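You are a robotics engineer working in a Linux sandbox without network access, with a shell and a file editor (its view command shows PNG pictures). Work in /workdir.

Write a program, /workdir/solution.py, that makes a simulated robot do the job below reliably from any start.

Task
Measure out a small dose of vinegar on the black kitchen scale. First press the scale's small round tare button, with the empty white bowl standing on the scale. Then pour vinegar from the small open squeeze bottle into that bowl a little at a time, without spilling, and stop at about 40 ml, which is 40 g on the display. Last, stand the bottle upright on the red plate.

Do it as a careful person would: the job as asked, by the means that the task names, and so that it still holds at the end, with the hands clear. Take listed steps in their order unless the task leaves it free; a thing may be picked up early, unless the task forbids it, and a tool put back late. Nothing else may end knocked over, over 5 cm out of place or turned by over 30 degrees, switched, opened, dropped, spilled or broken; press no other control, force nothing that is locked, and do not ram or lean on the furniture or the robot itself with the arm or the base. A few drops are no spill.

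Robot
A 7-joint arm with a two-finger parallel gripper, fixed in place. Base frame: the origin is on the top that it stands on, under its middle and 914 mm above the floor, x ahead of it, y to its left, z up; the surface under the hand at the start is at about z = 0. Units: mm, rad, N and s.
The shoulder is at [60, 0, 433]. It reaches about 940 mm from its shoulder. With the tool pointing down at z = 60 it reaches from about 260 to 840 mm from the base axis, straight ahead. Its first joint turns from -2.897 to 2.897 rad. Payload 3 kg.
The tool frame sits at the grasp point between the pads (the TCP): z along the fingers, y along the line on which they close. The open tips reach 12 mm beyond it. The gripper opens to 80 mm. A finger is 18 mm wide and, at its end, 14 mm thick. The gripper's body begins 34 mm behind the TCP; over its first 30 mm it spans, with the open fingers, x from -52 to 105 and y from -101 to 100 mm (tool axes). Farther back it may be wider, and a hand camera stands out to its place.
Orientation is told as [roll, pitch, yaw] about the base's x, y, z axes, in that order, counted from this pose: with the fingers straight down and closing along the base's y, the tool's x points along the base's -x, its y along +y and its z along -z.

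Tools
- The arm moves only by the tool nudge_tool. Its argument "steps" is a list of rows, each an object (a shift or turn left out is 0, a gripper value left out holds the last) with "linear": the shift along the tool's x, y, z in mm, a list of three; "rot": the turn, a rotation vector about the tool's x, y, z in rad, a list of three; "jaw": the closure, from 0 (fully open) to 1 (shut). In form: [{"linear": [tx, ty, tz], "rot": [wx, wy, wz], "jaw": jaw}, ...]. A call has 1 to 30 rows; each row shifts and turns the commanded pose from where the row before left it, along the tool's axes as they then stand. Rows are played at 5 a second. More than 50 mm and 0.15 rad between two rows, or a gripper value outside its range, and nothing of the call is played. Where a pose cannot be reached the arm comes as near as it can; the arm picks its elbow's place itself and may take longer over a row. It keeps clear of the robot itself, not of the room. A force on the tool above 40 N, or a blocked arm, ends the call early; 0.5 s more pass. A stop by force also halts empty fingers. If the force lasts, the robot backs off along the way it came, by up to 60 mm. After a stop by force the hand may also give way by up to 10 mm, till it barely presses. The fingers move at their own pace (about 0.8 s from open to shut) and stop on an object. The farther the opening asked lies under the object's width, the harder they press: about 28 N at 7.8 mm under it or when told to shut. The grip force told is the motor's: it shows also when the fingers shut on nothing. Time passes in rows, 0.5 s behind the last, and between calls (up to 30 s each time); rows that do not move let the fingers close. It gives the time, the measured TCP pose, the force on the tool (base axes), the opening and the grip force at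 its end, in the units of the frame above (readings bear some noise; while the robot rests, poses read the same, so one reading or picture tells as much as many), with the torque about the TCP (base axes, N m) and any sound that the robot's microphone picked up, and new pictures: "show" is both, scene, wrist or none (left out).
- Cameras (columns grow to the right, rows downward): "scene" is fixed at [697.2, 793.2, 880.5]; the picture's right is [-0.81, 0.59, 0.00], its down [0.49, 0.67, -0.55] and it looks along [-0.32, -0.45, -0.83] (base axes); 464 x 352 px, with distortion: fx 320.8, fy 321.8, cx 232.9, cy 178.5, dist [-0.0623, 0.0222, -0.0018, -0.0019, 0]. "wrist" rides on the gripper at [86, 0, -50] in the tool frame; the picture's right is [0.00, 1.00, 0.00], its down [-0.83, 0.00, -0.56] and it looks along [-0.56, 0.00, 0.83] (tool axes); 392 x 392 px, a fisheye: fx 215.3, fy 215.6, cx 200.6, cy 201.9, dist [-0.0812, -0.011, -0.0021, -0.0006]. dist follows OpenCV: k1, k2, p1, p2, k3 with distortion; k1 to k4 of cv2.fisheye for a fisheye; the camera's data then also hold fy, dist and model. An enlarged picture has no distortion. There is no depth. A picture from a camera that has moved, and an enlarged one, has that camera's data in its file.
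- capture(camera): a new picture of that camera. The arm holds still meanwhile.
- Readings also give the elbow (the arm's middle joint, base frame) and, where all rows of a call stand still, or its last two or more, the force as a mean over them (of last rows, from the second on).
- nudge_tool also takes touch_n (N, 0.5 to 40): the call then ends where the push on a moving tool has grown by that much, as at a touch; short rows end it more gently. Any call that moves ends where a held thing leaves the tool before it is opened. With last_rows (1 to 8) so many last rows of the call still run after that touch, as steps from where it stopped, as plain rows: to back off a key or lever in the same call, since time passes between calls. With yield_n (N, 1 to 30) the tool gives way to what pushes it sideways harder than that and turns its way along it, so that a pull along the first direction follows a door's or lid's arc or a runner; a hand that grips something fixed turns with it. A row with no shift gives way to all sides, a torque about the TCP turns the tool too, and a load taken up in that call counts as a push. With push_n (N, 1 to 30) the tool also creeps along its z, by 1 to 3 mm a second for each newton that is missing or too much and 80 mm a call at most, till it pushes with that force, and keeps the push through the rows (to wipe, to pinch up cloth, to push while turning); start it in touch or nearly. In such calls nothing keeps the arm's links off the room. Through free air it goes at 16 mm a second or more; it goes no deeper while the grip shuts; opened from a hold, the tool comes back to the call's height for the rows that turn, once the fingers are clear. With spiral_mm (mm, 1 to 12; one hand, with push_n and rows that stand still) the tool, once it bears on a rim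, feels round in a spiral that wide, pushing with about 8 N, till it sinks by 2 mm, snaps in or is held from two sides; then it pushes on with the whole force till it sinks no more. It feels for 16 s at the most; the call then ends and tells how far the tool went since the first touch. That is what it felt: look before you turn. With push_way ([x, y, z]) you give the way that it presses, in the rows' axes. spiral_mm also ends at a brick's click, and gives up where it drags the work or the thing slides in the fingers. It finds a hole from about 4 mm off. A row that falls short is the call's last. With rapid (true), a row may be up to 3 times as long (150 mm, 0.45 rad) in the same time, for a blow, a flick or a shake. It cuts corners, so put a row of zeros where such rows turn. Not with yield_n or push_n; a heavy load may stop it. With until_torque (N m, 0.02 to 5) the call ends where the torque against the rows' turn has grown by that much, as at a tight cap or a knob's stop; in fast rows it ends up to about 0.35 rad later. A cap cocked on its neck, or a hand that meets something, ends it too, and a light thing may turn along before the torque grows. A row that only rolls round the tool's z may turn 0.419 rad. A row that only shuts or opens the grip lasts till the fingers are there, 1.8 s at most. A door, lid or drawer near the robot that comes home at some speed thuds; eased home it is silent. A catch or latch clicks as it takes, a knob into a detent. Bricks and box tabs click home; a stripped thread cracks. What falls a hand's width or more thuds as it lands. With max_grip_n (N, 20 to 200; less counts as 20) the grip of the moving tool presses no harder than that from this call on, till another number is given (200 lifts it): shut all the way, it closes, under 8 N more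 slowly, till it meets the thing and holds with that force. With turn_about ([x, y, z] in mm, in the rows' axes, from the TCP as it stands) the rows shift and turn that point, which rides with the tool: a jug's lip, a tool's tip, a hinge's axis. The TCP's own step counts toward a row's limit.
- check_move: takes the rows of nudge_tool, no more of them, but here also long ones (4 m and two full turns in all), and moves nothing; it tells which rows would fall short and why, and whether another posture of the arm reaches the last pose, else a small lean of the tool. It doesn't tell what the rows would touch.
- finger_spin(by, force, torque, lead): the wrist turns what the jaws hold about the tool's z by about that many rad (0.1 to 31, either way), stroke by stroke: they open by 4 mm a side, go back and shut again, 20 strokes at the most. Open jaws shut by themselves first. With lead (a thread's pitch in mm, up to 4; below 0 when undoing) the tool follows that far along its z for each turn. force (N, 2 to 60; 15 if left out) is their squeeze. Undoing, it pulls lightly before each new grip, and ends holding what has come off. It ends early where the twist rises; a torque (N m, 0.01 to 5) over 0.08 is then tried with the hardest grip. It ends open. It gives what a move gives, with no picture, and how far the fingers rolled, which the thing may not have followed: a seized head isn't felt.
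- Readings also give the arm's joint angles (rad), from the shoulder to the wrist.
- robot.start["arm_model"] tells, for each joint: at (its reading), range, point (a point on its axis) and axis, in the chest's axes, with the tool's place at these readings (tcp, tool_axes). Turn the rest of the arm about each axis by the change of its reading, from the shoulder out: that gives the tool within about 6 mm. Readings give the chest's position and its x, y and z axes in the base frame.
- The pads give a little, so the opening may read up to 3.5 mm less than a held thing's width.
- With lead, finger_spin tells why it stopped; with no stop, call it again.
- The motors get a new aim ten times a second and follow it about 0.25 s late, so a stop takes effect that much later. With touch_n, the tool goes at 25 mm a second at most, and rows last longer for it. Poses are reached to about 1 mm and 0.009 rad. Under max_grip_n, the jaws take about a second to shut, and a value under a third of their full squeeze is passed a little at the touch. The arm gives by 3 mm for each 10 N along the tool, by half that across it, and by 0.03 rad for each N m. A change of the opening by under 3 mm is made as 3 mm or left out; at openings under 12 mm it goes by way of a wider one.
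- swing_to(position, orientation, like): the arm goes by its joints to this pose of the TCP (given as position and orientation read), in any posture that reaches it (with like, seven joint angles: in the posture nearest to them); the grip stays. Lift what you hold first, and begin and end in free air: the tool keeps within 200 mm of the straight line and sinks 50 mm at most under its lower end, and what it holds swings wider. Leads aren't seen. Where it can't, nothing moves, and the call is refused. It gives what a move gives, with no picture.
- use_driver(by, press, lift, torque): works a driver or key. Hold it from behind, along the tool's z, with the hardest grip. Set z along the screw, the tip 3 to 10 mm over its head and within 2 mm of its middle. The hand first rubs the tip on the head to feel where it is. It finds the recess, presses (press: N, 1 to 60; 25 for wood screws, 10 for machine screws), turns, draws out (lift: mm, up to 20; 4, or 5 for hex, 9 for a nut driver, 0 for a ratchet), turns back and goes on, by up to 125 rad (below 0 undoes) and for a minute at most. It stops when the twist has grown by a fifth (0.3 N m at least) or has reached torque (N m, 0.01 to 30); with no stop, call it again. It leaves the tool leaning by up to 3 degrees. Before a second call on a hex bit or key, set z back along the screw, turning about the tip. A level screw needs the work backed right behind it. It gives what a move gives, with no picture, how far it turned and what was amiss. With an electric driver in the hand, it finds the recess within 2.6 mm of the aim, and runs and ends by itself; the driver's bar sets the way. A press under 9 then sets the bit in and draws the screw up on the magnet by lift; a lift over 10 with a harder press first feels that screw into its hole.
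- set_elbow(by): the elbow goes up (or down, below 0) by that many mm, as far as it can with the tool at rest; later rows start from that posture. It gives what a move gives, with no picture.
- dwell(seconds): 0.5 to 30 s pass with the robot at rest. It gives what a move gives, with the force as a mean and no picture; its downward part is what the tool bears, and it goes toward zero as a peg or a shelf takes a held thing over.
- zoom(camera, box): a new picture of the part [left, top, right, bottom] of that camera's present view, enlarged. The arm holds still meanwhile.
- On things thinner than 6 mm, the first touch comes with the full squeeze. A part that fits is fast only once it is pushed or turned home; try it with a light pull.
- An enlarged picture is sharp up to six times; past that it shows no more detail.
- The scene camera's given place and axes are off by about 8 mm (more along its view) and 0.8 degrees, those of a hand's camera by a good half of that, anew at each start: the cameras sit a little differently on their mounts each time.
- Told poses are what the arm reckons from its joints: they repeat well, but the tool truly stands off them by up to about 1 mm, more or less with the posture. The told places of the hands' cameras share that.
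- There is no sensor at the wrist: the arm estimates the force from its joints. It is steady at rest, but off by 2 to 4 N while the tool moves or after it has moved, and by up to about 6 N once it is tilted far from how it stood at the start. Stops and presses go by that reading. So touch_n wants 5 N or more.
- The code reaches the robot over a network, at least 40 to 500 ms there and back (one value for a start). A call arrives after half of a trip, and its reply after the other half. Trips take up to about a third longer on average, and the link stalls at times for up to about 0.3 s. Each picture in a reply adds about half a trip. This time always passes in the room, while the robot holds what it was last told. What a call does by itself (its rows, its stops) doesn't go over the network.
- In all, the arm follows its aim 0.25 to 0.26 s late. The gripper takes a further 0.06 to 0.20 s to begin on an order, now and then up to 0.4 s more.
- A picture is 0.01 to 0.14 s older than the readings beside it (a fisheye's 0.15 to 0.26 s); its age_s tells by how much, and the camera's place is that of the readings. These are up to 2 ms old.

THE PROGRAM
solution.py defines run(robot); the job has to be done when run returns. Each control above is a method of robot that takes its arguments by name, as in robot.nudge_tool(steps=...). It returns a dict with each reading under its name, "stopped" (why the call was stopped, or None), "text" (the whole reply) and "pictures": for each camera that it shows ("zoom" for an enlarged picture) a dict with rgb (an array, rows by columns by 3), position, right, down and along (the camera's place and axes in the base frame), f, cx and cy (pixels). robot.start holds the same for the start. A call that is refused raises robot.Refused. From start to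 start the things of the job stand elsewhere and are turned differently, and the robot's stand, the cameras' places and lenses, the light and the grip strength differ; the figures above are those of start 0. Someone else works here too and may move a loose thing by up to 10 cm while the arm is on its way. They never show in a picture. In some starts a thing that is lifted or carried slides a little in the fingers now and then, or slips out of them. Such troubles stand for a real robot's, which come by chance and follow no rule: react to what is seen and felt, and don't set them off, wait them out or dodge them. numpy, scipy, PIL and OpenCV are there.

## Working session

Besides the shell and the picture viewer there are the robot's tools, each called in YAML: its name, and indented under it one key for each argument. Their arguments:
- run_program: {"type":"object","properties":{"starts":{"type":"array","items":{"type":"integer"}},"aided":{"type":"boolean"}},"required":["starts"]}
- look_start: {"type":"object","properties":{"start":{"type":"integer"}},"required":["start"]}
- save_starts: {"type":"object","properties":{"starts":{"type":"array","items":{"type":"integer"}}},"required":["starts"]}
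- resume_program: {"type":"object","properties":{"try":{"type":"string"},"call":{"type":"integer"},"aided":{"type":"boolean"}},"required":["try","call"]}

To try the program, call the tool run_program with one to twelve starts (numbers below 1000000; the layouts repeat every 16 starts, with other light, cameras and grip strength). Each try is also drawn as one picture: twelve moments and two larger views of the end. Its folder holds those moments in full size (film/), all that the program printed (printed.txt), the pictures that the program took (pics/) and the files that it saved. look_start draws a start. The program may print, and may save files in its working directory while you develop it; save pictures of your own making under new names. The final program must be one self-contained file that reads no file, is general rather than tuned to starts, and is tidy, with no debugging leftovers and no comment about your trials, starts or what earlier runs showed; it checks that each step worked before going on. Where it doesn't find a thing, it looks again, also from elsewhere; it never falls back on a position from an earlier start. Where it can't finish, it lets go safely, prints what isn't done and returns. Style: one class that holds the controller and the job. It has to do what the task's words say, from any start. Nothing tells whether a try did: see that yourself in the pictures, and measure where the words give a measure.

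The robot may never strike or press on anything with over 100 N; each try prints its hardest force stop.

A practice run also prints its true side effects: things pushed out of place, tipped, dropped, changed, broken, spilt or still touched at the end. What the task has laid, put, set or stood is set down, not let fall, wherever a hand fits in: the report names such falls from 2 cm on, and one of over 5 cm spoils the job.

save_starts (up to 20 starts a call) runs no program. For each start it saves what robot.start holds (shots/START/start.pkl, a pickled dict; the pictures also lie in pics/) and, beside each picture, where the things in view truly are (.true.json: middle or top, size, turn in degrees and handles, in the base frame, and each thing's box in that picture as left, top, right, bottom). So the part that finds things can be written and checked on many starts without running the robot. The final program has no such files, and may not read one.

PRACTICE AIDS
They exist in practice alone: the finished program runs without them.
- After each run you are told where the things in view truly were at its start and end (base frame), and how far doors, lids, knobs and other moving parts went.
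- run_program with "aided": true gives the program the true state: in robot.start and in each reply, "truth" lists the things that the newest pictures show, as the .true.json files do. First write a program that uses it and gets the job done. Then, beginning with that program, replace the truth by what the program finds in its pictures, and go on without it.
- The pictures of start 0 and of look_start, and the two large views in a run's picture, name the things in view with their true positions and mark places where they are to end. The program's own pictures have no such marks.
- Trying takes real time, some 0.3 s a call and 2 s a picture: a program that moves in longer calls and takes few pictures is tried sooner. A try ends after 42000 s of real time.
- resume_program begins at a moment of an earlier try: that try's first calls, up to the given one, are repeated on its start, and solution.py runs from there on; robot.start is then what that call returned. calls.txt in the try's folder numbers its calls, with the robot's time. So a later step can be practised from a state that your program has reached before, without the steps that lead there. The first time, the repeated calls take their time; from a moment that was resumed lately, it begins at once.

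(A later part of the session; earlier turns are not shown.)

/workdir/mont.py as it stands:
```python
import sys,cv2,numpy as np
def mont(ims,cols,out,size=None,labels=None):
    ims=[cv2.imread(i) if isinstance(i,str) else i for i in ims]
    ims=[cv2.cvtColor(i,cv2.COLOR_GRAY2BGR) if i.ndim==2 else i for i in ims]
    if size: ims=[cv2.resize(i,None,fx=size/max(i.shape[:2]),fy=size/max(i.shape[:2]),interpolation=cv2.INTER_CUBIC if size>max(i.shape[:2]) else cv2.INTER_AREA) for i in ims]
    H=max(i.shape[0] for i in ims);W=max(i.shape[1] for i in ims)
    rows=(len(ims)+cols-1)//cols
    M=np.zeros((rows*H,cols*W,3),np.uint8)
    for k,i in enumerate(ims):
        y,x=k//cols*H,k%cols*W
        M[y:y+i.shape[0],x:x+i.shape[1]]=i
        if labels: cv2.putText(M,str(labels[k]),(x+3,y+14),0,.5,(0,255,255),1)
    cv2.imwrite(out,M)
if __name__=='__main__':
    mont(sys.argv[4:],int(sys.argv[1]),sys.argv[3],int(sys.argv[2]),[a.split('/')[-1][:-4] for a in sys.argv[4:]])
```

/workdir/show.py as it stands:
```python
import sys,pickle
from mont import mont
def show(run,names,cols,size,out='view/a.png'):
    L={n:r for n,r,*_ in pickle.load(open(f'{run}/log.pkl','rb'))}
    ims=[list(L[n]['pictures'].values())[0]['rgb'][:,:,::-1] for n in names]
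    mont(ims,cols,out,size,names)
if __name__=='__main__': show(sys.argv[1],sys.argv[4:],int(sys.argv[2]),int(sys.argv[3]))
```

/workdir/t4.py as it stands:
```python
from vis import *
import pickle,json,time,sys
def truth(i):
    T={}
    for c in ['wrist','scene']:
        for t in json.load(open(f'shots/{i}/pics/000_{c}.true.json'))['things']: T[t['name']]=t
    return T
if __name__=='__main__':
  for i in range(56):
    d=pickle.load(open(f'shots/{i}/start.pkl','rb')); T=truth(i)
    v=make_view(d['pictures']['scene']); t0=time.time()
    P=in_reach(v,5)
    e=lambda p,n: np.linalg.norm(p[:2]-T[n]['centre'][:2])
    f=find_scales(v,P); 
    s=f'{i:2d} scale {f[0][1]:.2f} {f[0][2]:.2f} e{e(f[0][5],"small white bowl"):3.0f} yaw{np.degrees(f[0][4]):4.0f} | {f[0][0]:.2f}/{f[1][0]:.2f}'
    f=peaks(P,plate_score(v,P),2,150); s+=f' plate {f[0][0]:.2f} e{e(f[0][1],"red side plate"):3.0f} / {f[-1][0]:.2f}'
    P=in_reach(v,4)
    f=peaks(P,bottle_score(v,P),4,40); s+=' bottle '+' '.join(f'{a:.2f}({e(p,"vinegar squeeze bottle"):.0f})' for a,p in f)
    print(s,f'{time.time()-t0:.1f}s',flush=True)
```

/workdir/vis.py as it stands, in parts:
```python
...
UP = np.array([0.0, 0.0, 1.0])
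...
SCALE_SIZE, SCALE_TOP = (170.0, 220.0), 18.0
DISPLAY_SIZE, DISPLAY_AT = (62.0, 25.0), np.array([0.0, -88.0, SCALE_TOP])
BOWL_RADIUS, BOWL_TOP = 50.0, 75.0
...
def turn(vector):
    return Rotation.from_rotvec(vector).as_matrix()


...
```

View /workdir/view/a.png

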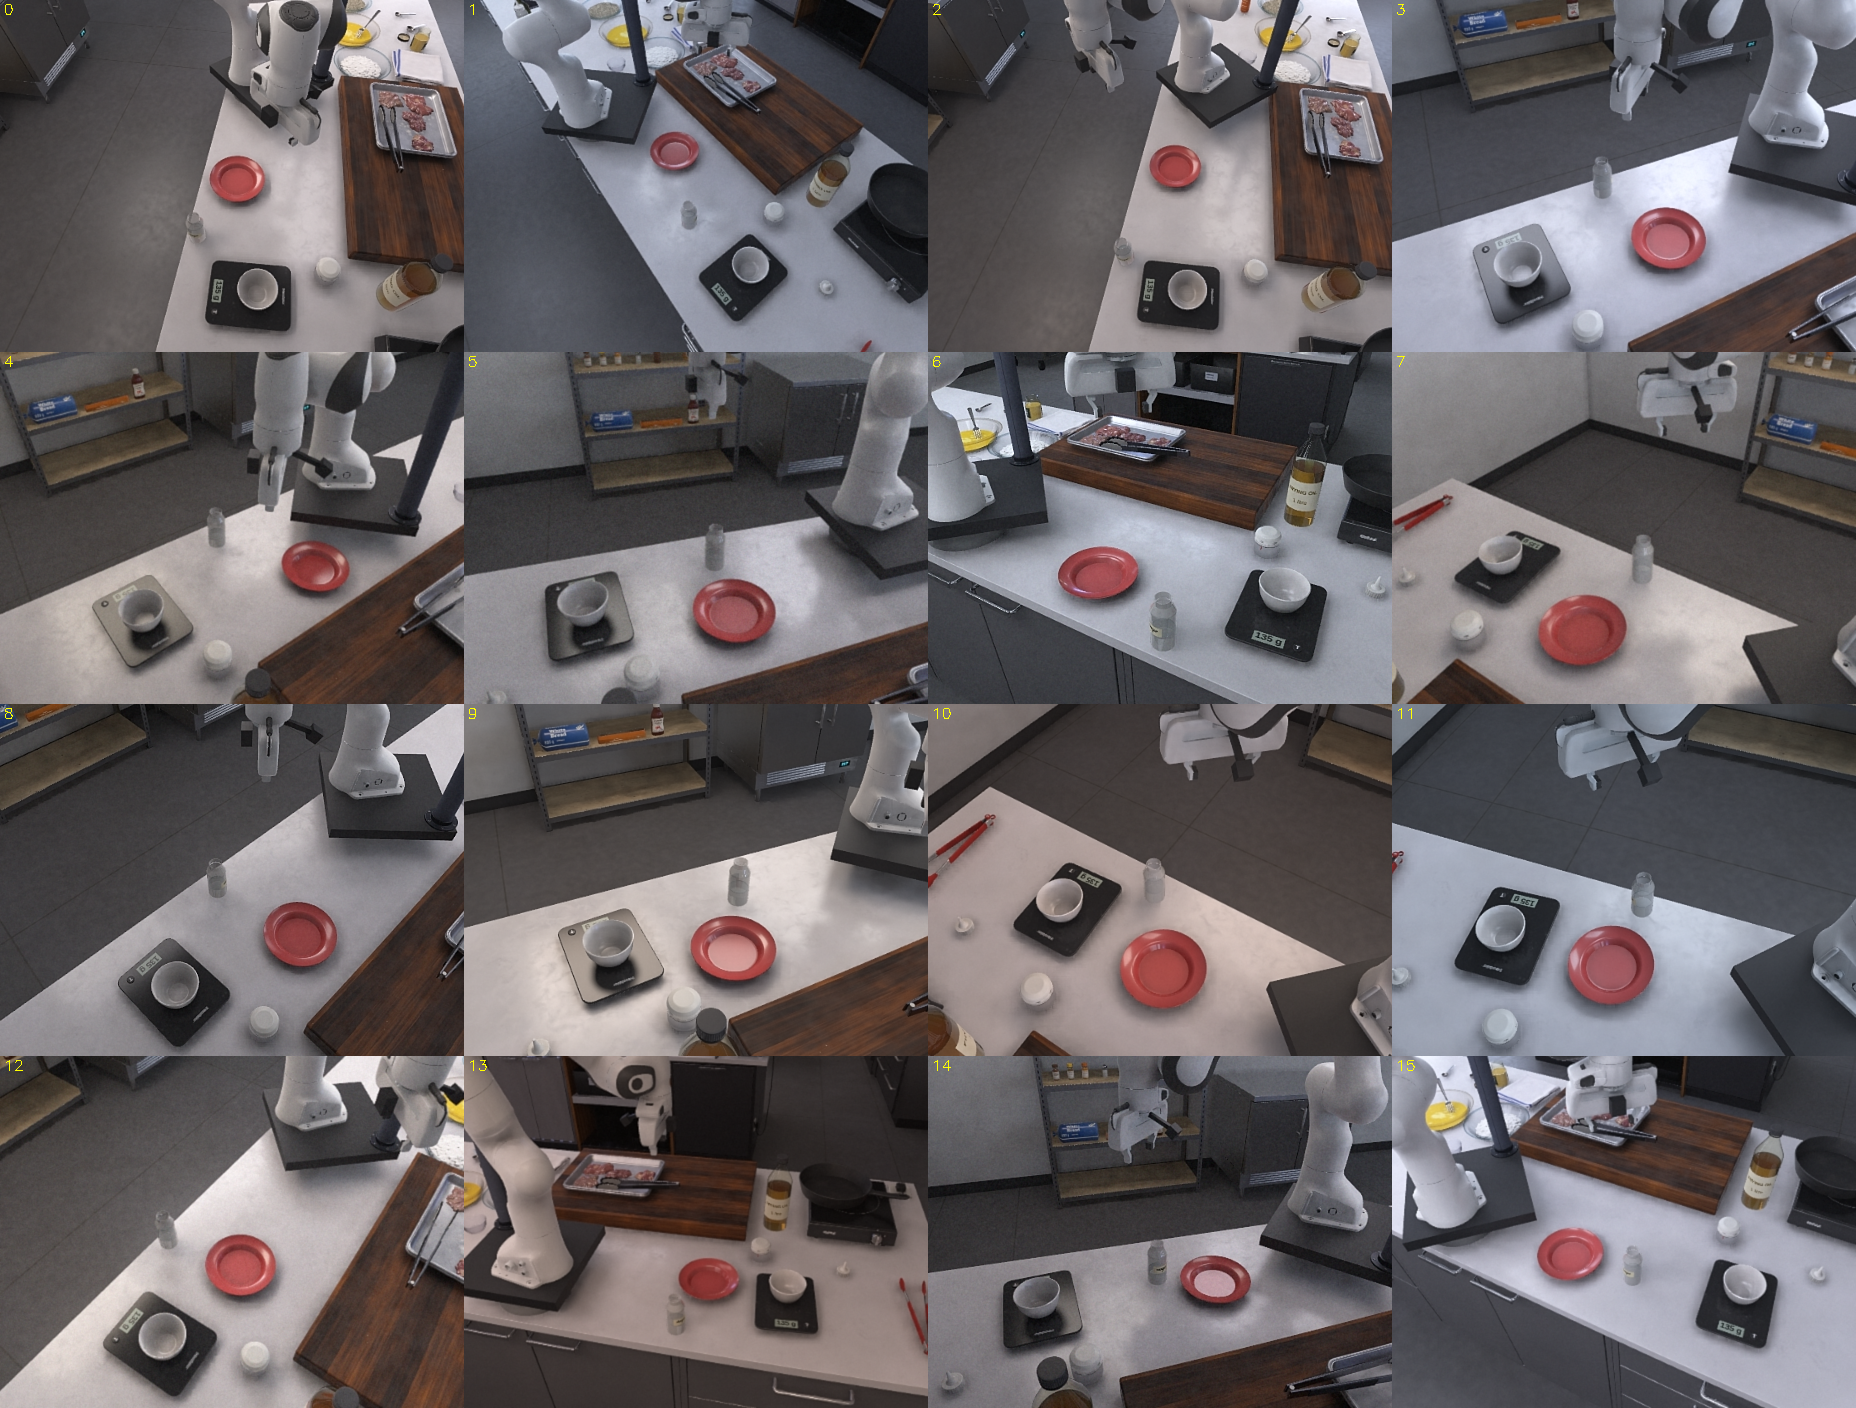

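View /workdir/view/b.png

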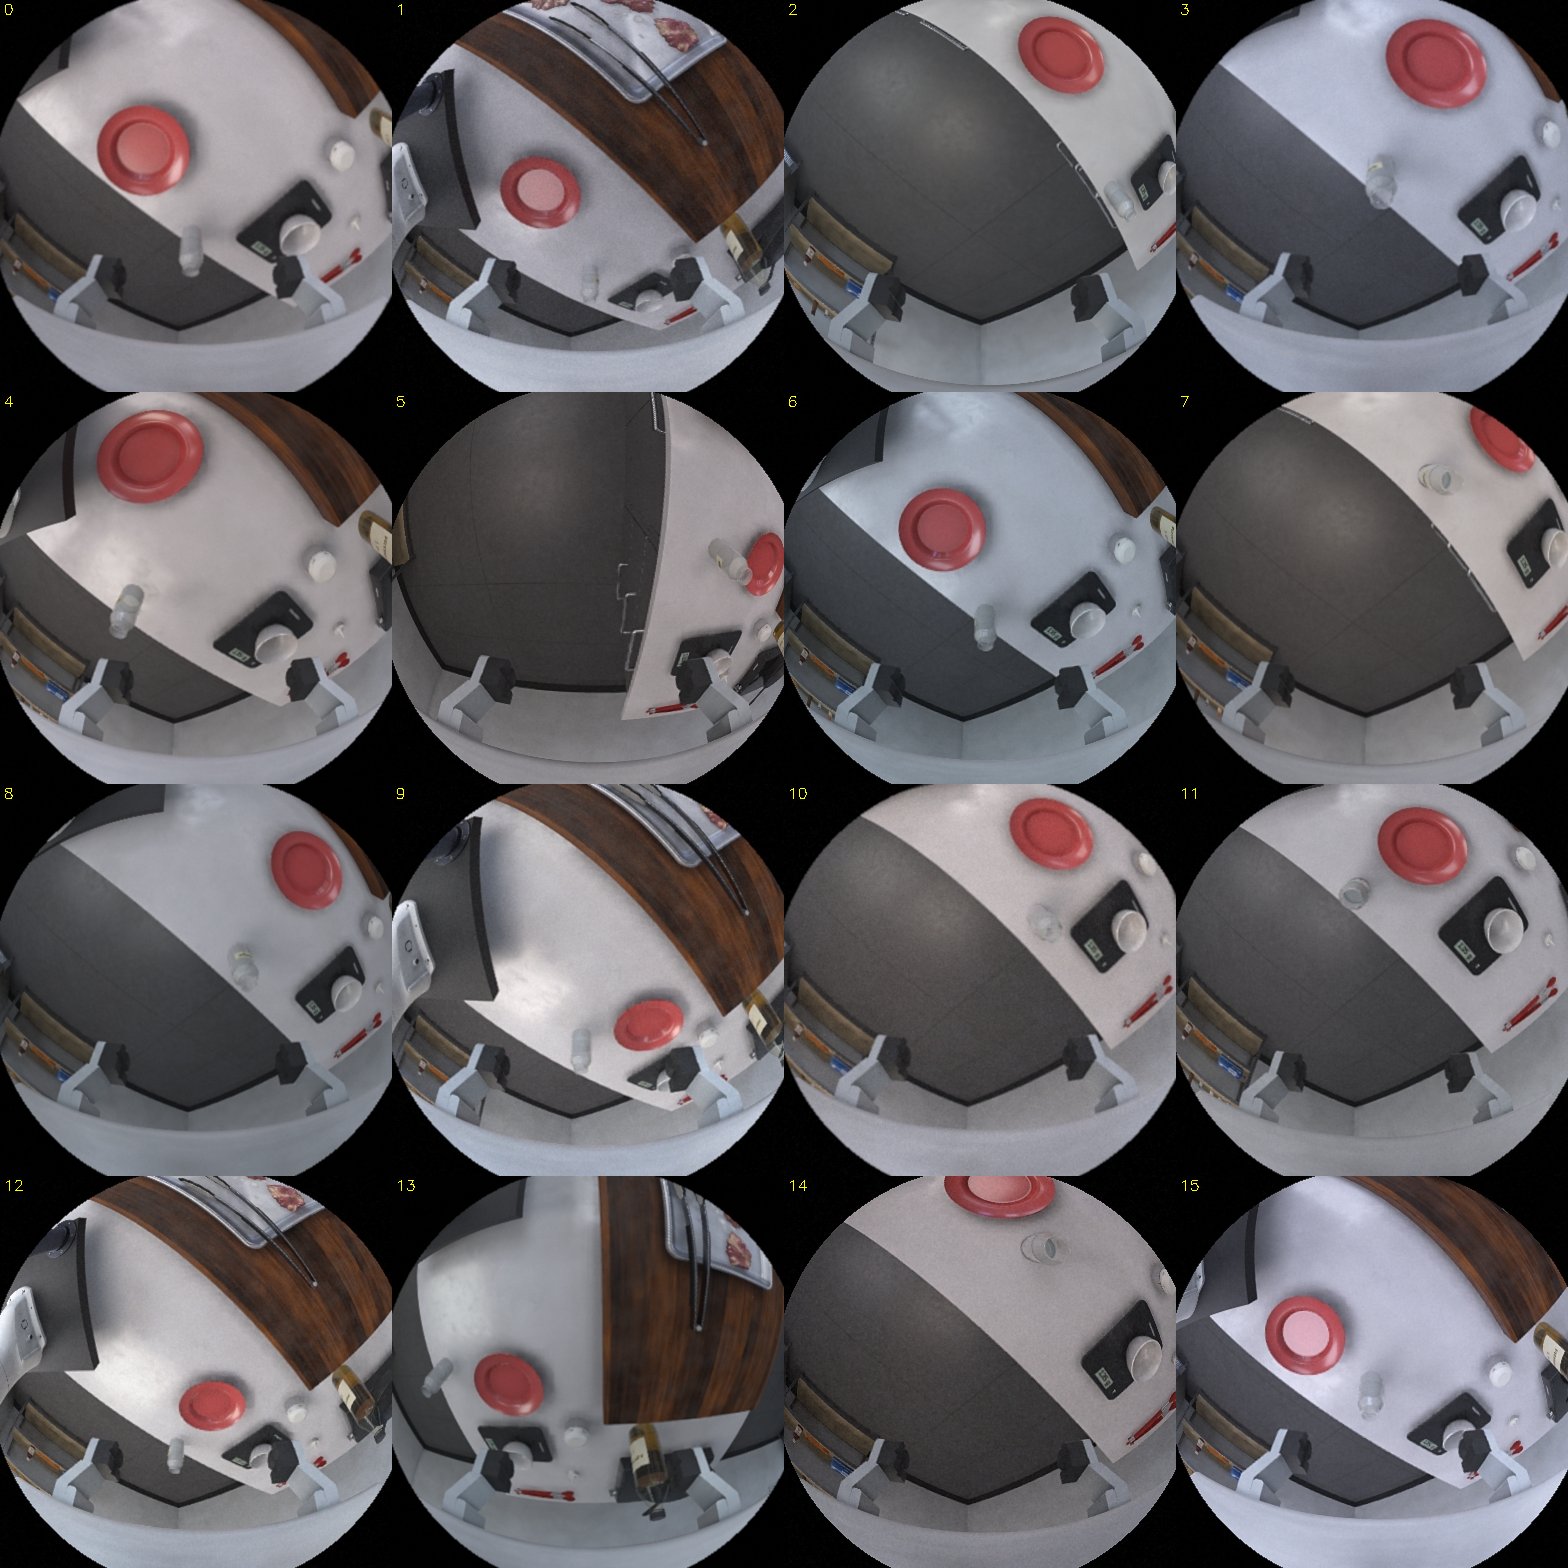

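```bash
cd /workdir && sed -i 's/DISPLAY_SIZE, DISPLAY_AT = (62.0, 25.0)/DISPLAY_SIZE, DISPLAY_AT = (60.0, 24.0)/' vis.py && python3 - <<'E'
from t4 import *
for i in range(16):
    T=truth(i)
    if i==0:
        for k,v in T.items(): print(k,v)
    g=lambda n: np.array(T[n]['centre'][:2])
    bowl=g('small white bowl'); 
    sc=[k for k in T if 'scale' in k]
    yaw=np.radians(T['small white bowl']['yaw']+4)
    Rz=turn(yaw*UP)[:2,:2]
    c=bowl-Rz@[0,18]
    pol=lambda p:(round(np.hypot(p[0]-60,p[1])),round(np.degrees(np.arctan2(p[1],p[0]-60))))
    d=pickle.load(open(f'shots/{i}/start.pkl','rb'))
    print(i,round(np.degrees(yaw)),'bowl',pol(bowl),'bottle',pol(g('vinegar squeeze bottle')),np.round((g('vinegar squeeze bottle')-c)@Rz),'plate',pol(g('red side plate')),np.round((g('red side plate')-c)@Rz),d['position'])
E
python3 t7.py; cat runs/004_start31/printed.txt | cut -c1-260 | head -70
```

```text
kitchen scale tare button {'name': 'kitchen scale tare button', 'centre': [631.0, 628.0, 19.0], 'handles': [[631.0, 628.0, 21.0]], 'moves': 'slides', 'axis': [0.0, 0.0, -1.0], 'now': -0.0, 'shut_open': [0.0, 2.0], 'box': [211, 308, 219, 315]}
vinegar squeeze bottle {'name': 'vinegar squeeze bottle', 'centre': [551.0, 414.0, 58.0], 'size': [50.0, 50.0, 116.0], 'yaw': 133.0, 'tilt': 0, 'foot_top_z': [0.0, 117.0], 'box': [185, 212, 206, 243]}
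small white bowl {'name': 'small white bowl', 'centre': [517.0, 655.0, 46.0], 'size': [102.0, 99.0, 57.0], 'yaw': 45.0, 'tilt': 0, 'foot_top_z': [18.0, 75.0], 'box': [237, 269, 278, 310]}
red side plate {'name': 'red side plate', 'centre': [342.0, 326.0, 14.0], 'size': [180.0, 180.0, 29.0], 'yaw': -175.0, 'tilt': 0, 'foot_top_z': [0.0, 29.0], 'box': [209, 156, 265, 201]}
dial {'name': 'dial', 'centre': [325.0, 721.0, 48.0], 'moves': 'turns', 'axis': [0.0, 0.0, -1.0], 'pivot': [325.0, 721.0, 39.0], 'now': 0.0, 'shut_open': [0.0, 355.0], 'box': [316, 257, 341, 282]}
kitchen timer {'name': 'kitchen timer', 'centre': [325.0, 721.0, 17.0], 'size': [62.0, 62.0, 34.0], 'yaw': 35.0, 'tilt': 0, 'foot_top_z': [0.0, 35.0], 'box': [313, 266, 334, 285]}
kitchen scale {'name': 'kitchen scale', 'centre': [530.0, 643.0, 9.0], 'size': [170.0, 220.0, 18.0], 'yaw': 49.0, 'tilt': 0, 'foot_top_z': [0.0, 18.0], 'box': [205, 260, 292, 332]}
lid {'name': 'lid', 'centre': [223.0, 873.0, 264.0], 'size': [36.0, 36.0, 16.0], 'yaw': 45.0, 'tilt': 0, 'foot_top_z': [256.0, 272.0], 'box': [431, 253, 453, 273]}
0 49 bowl (799, 55) bottle (642, 40) [-160. -166.] plate (431, 49) [-363.  -66.] [294.6, 433.8, 320.3]
1 49 bowl (799, 55) bottle (559, 55) [-237.  -12.] plate (356, 81) [-494.  124.] [-38.5, 467.9, 346.6]
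2 49 bowl (791, 52) bottle (717, 37) [ -90. -169.] plate (365, 43) [-427.  -53.] [473.3, 107.6, 373.6]
3 49 bowl (799, 55) bottle (522, 41) [-277. -138.] plate (475, 68) [-344.   85.] [369.9, 343.6, 316.6]
4 49 bowl (700, 57) bottle (396, 44) [-300. -111.] plate (329, 89) [-443.  139.] [183.3, 420.8, 315.9]
5 4 bowl (726, 8) bottle (400, -1) [-325.  -63.] plate (443, 22) [-303.  106.] [410.2, -259.0, 318.4]
6 49 bowl (799, 55) bottle (616, 40) [-185. -159.] plate (399, 51) [-396.  -54.] [278.3, 392.8, 377.5]
7 49 bowl (799, 55) bottle (500, 42) [-298. -131.] plate (544, 65) [-271.   82.] [509.4, 232.8, 340.1]
8 49 bowl (799, 55) bottle (528, 43) [-270. -126.] plate (524, 70) [-306.  124.] [333.5, 275.2, 361.3]
9 49 bowl (799, 55) bottle (460, 53) [-335.  -31.] plate (585, 67) [-237.  112.] [3.0, 392.1, 332.6]
10 49 bowl (700, 57) bottle (543, 43) [-154. -131.] plate (439, 63) [-268.   34.] [420.9, 257.6, 383.0]
11 49 bowl (700, 57) bottle (436, 39) [-265. -147.] plate (465, 60) [-238.   17.] [431.1, 313.6, 381.2]
12 49 bowl (799, 55) bottle (569, 40) [-233. -158.] plate (540, 61) [-267.   49.] [17.1, 440.8, 396.3]
13 4 bowl (676, 8) bottle (392, -9) [-293. -124.] plate (457, 16) [-227.   60.] [310.7, 319.8, 348.4]
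14 49 bowl (799, 55) bottle (500, 55) [-297.  -19.] plate (380, 67) [-432.   48.] [450.9, 323.8, 305.2]
15 49 bowl (799, 55) bottle (522, 53) [-274.  -27.] plate (340, 56) [-456.  -27.] [173.9, 439.0, 349.1]
d0 135 0.99 [-3.   2.4 -0. ] 48.0 size [59.95 23.98] 0 216 10 81
d1 0 0.99 [-4.2  2.4 -0. ] 48.0 size [60.05 24.1 ] 61 175 7 84
z78_2_2.4 0 0.98 [-1.8 -0.6 -0. ] 49.0 size [59.77 23.94] 60 239 5 83
z80_2_2.2 0 0.99 [-2.4 -0.6 -0. ] 49.0 size [59.9  23.99] 0 176 6 84
z82_2_2.3 0 0.99 [-2.4 -0.6 -0. ] 49.0 size [59.79 23.94] 0 176 7 84
z84_2_2.2 5 0.98 [-1.8 -0.6 -0. ] 49.0 size [59.87 23.97] 0 176 5 83
z86_2_2.3 13 0.99 [-1.8 -0.6 -0. ] 49.0 size [59.87 23.97] 0 199 6 83
z88_2_2.3 22 0.98 [-1.8 -0.6 -0. ] 49.0 size [59.81 23.93] 0 200 6 84
z90_2_2.2 31 0.98 [-1.8 -0.6 -0. ] 49.0 size [59.92 23.98] 0 200 7 84
z92_2_2.3 38 0.98 [-1.8 -0.6 -0. ] 49.0 size [59.94 23.98] 0 200 7 84
z94_2_2.3 46 0.99 [-1.8 -0.6 -0. ] 49.0 size [59.94 23.99] 0 200 7 84
z96_2_2.3 51 0.98 [-1.2 -0.6 -0. ] 49.0 size [59.83 23.94] 35 239 5 83
z98_2_2.2 54 0.99 [-1.2 -0.6 -0. ] 49.0 size [59.96 23.97] 36 200 5 83
z100_2_2.3 56 0.99 [-1.2 -0.6 -0. ] 49.0 size [59.93 23.97] 0 200 5 83
go [626. 553. 156.] err [-0.2 -0.3 -0.4] 0.005 None [0.426, 1.051, 0.358, 1.442, -0.883, 0.178, 0.52] 4.2 [-1.2, 0.4, -3.1] 80.1
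go [666. 597.  48.] err [0.  0.1 0.5] 0.004 None [0.562, 1.618, 0.475, 0.667, -0.721, 0.372, 0.187] 5.9 [-1.8, 0.7, -1.3] 80.1
go [666. 597.  30.] err [0.7 0.5 4.5] 0.0 stopped in row 19: the force on the tool changed by as much as was asked; the commanded pose now lies on the row's line, as far along as the tool got [0.705, 1.712, 0.222, 0.463, -0.255, 0.403, -0.017] 10.5 [-3.3, -1.4
clock: 10.5
position: [667.2, 597.6, 34.5]
orientation: [0.0, -0.576, 0.833]
contact_force: [-3.3, -1.4, -0.2]
moment: [0.16, -0.15, 0.03]
finger_gap: 80.1
finger_force: 0.1
joint angles: [0.705, 1.712, 0.222, 0.463, -0.255, 0.403, -0.017]
elbow: [278.2, 209.0, 309.1]
joints allow a turn about the tool's z of: [2.094, -3.665]
chest position: [0.3, 0.1, 432.9]
chest axes: [[1.0, 0.0, 0.0001], [0.0, 1.0, 0.0001], [-0.0001, -0.0001, 1.0]]
heard: click
stopped in row 19: the force on the tool changed by as much as was asked; the commanded pose now lies on the row's line, as far along as the tool got
{'name': 'kitchen scale tare button', 'centre': [631.0, 628.0, 18.0], 'handles': [[631.0, 628.0, 19.0]], 'moves': 'slides', 'axis': [0.0, 0.0, -1.0], 'now': 1.1, 'shut_open': [0.0, 2.0]}
go [666. 597.  48.] err [-0.7 -0.1 -2.9] 0.006 None [0.654, 1.58, 0.253, 0.693, -0.393, 0.323, 0.086] 11.5 [-1.5, 1.7, -3.2] 80.1
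go [626. 553. 156.] err [ 0.5 -0.3  1.6] 0.007 None [0.588, 0.998, 0.173, 1.496, -0.461, 0.089, 0.258] 13.1 [-0.7, -0.6, -2.4] 80.1
go [401. 364. 214.] err [-0.  -0.2  1.3] 0.001 None [-0.827, 1.302, 1.225, 2.41, -0.82, 0.522, -1.112] 16.2 [-1.6, 2.0, -1.4] 80.1
go [401. 364. 134.] err [-0.2  0.1 -1.4] 0.002 None [-0.73, 1.391, 1.044, 2.321, -0.906, 0.436, -1.175] 17.4 [0.5, 0.1, -0.5] 80.1
go [376. 410.  87.] err [-0.6 -0.6  0.4] 0.003 None [-0.532, 1.438, 0.941, 2.232, -0.963, 0.3, -1.11] 19.1 [-1.3, -0.4, -1.0] 80.1
go [372. 416.  81.] err [0.4 0.4 0.8] 0.003 None [-0.501, 1.449, 0.929, 2.213, -0.967, 0.283, -1.101] 20.4 [-0.8, 0.4, -1.2] 80.1
{'name': 'vinegar squeeze bottle', 'centre': [371.0, 419.0, 58.0], 'size': [50.0, 50.0, 116.0], 'yaw': 27.0, 'tilt': 0, 'foot_top_z': [0.0, 117.0]}
grip clock: 22.5; position: [372.8, 416.6, 81.2]; orientation: [0.002, -0.838, 2.066]; contact_force: [-0.9, 0.1, -1.0]; mean force: [-1.07, 0.11, -0.76]; moment: [0.01, -0.11, 0.0]; finger_gap: 49.7; finger_force: 19.8; joint angles: [-0.501, 1.449, 0.929, 2.
{'name': 'vinegar squeeze bottle', 'centre': [371.0, 419.0, 58.0], 'size': [50.0, 50.0, 116.0], 'yaw': 27.0, 'tilt': 0, 'foot_top_z': [0.0, 117.0]}
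go [372. 416. 181.] err [-0.6 -0.2 -0.1] 0.001 None [-0.618, 1.314, 1.117, 2.353, -0.906, 0.372, -1.007] 24.5 [-1.7, 1.1, -4.9] 49.7
{'name': 'vinegar squeeze bottle', 'centre': [370.0, 419.0, 158.0], 'size': [50.0, 50.0, 116.0], 'yaw': 27.0, 'tilt': 0, 'foot_top_z': [99.0, 216.0]}
go [546. 645. 178.] err [-0.2  0.8  1.3] 0.007 None [0.272, 1.557, 1.173, 0.915, -0.428, 0.997, -1.468] 27.8 [-0.7, -0.7, -3.8] 49.7
go [552. 643. 182.] err [ 0.1 -0.3 -0.4] 0.005 None [0.253, 1.48, 1.107, 1.023, -0.513, 0.892, -1.44] 29.0 [-1.2, 1.2, -2.8] 49.7
go [557. 642. 183.] err [-0.7  0.3  0.4] 0.006 None [0.251, 1.395, 1.023, 1.126, -0.614, 0.768, -1.381] 30.2 [-2.5, 1.8, -2.9] 49.7
go [561. 641. 177.] err [ 0.3 -0.2 -0.2] 0.006 None [0.286, 1.319, 0.915, 1.187, -0.724, 0.66, -1.297] 31.3 [-1.0, 1.4, -1.9] 49.7
go [564. 640. 154.] err [ 0.2  0.2 -0.3] 0.002 None [0.354, 1.288, 0.78, 1.21, -0.845, 0.539, -1.201] 32.5 [-1.0, -0.3, -3.3] 49.7
go [566. 639. 139.] err [-0.6 -0.3  0.7] 0.003 None [0.447, 1.232, 0.614, 1.229, -0.986, 0.44, -1.04] 33.7 [-0.2, 0.5, -2.8] 49.7
go [567. 639. 131.] err [-0.  -0.1 -0. ] 0.004 None [0.562, 1.194, 0.442, 1.222, -1.136, 0.384, -0.855] 34.8 [-3.4, 1.0, -3.2] 49.7
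go [567. 639. 123.] err [ 0.5  0.4 -0.5] 0.007 None [0.698, 1.169, 0.255, 1.201, -1.321, 0.365, -0.62] 36.0 [-0.8, -0.6, -1.8] 49.7
go [566. 639. 124.] err [-0.4  0.1  0.1] 0.008 None [0.752, 1.152, 0.188, 1.208, -1.398, 0.379, -0.525] 36.9 [-0.4, -0.4, -4.8] 49.7
78 77.98 [ 1.  -0.2  0.3] 44.3 [-0.9, 0.1, -5.1] 49.7 [0.792, 1.147, 0.136, 1.204, -1.466, 0.384, -0.442] None
80 80.05 [-0.4  0.4  0. ] 51.3 [-0.8, 0.6, -3.5] 49.7 [0.817, 1.143, 0.112, 1.206, -1.501, 0.401, -0.405] None
82 82.16 [-0.6  0.2  0.8] 58.4 [-2.1, -1.0, -4.4] 49.7 [0.84, 1.138, 0.087, 1.21, -1.536, 0.414, -0.365] None
84 84.28 [ 0.2 -0.2 -0.8] 65.4 [-0.4, 1.1, -4.0] 49.7 [0.864, 1.138, 0.066, 1.208, -1.562, 0.442, -0.333] None
86 85.88 [-0.1 -0.2 -0. ] 72.5 [0.0, 0.8, -4.2] 49.7 [0.881, 1.133, 0.044, 1.213, -1.606, 0.442, -0.288] None
88 88.21 [0.5 0.1 0.1] 79.8 [-1.6, -0.3, -4.8] 49.7 [0.904, 1.136, 0.026, 1.21, -1.627, 0.471, -0.272] None
90 89.99 [-0.9  0.  -0.3] 86.8 [-0.4, -1.4, -4.5] 49.7 [0.925, 1.134, 0.009, 1.215, -1.649, 0.496, -0.241] None
92 92.09 [ 0.3  0.6 -0.2] 93.9 [-1.5, -1.1, -5.1] 49.7 [0.944, 1.14, -0.01, 1.211, -1.684, 0.515, -0.204] None
94 94.12 [ 0.1 -0.3  0.1] 100.9 [-1.5, 0.7, -4.6] 49.3 [0.963, 1.136, -0.024, 1.218, -1.702, 0.539, -0.197] None
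96 96.17 [-0.3  0.1 -0.3] 108.2 [-1.5, -0.8, -3.7] 49.3 [0.984, 1.143, -0.044, 1.218, -1.737, 0.562, -0.155] None
98 97.62 [ 0.6 -0.1  0. ] 115.2 [-1.2, -0.3, -4.3] 49.3 [0.997, 1.143, -0.054, 1.22, -1.752, 0.579, -0.141] None
100 100.26 [-0.4 -0.5 -0.1] 122.5 [-1.7, 0.5, -5.2] 49.3 [1.021, 1.148, -0.072, 1.223, -1.778, 0.613, -0.12] None
go [564. 640. 125.] err [-0.3  0.2  0.2] 0.006 None [0.878, 1.136, 0.049, 1.21, -1.574, 0.445, -0.312] 124.3 [-2.2, -0.2, -3.4] 49.3
go [567. 639. 123.] err [-0.2  0.4  0.1] 0.001 None [0.703, 1.166, 0.244, 1.206, -1.302, 0.356, -0.627] 125.9 [-1.3, -0.9, -1.4] 49.3
go [567. 639. 131.] err [ 0.2 -0.2 -0.3] 0.005 None [0.576, 1.187, 0.419, 1.222, -1.115, 0.377, -0.86] 127.0 [-1.9, -0.7, -4.0] 49.3
go [566. 639. 139.] err [ 0.3 -0.8 -0.1] 0.005 None [0.459, 1.227, 0.592, 1.229, -0.956, 0.426, -1.052] 128.2 [-0.8, -0.3, -2.4] 49.3
go [564. 640. 154.] err [0.2 0.5 0.1] 0.005 None [0.368, 1.276, 0.757, 1.21, -0.805, 0.532, -1.218] 129.3 [-0.4, -0.5, -2.1] 49.3
go [561. 641. 177.] err [-0.5  0.2  0.1] 0.002 None [0.298, 1.304, 0.887, 1.194, -0.679, 0.642, -1.316] 130.5 [-0.4, 0.3, -3.4] 49.3
go [557. 642. 183.] err [ 0.1 -0.2  0.2] 0.005 None [0.264, 1.375, 0.99, 1.129, -0.562, 0.754, -1.4] 131.6 [-1.2, -0.4, -1.7] 49.3
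go [552. 643. 182.] err [-0.2  0.2  0.1] 0.006 None [0.265, 1.447, 1.059, 1.037, -0.463, 0.867, -1.45] 132.8 [0.2, -1.1, -0.2] 49.3
go [546. 645. 178.] err [ 0.   0.3 -0.3] 0.003 None [0.29, 1.536, 1.126, 0.904, -0.358, 0.998, -1.499] 134.2 [-0.3, 1.0, -1.1] 49.3
go [254. 279. 189.] err [-0.4  0.1  2.1] 0.005 None [-1.021, 1.026, 1.155, 2.847, -0.628, 0.396, -1.484] 138.6 [0.1, 2.5, -2.0] 49.3
go [254. 279.  97.] err [0.1 0.3 0. ] 0.004 None [-0.74, 1.126, 0.806, 2.707, -0.733, 0.215, -1.567] 140.7 [0.1, 0.1, -0.7] 49.3
go [254. 279.  81.] err [0.4 1.  5.5] 0.004 stopped in row 9: the force on the tool changed by as much as was asked; the commanded pose now lies on the row's line, as far along as the tool got [-0.714, 1.145, 0.778, 2.686, -0.74, 0.202, -1.576] 143.0 [0.1, 1.1
clock: 143.0
position: [254.3, 279.7, 86.2]
orientation: [-0.005, -0.836, 2.283]
contact_force: [0.1, 1.1, -0.4]
moment: [0.05, -0.09, 0.3]
finger_gap: 49.3
finger_force: 19.2
joint angles: [-0.714, 1.145, 0.778, 2.686, -0.74, 0.202, -1.576]
```

View /workdir/view/a.png

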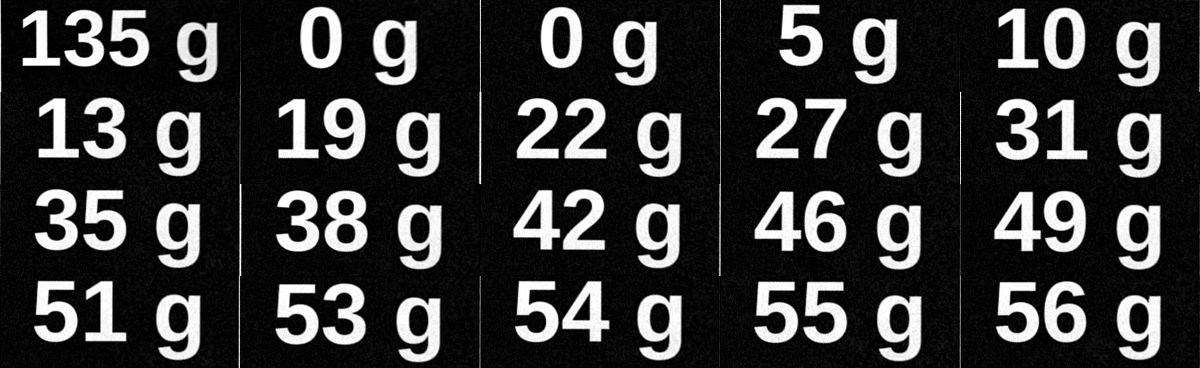

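```bash
cd /workdir && python3 show.py runs/004_start31 4 480 d0_full g0 g1 g2 lift p0 w78 w94 pl0 pl1 pl2 s94
```

```text
(no output)
```

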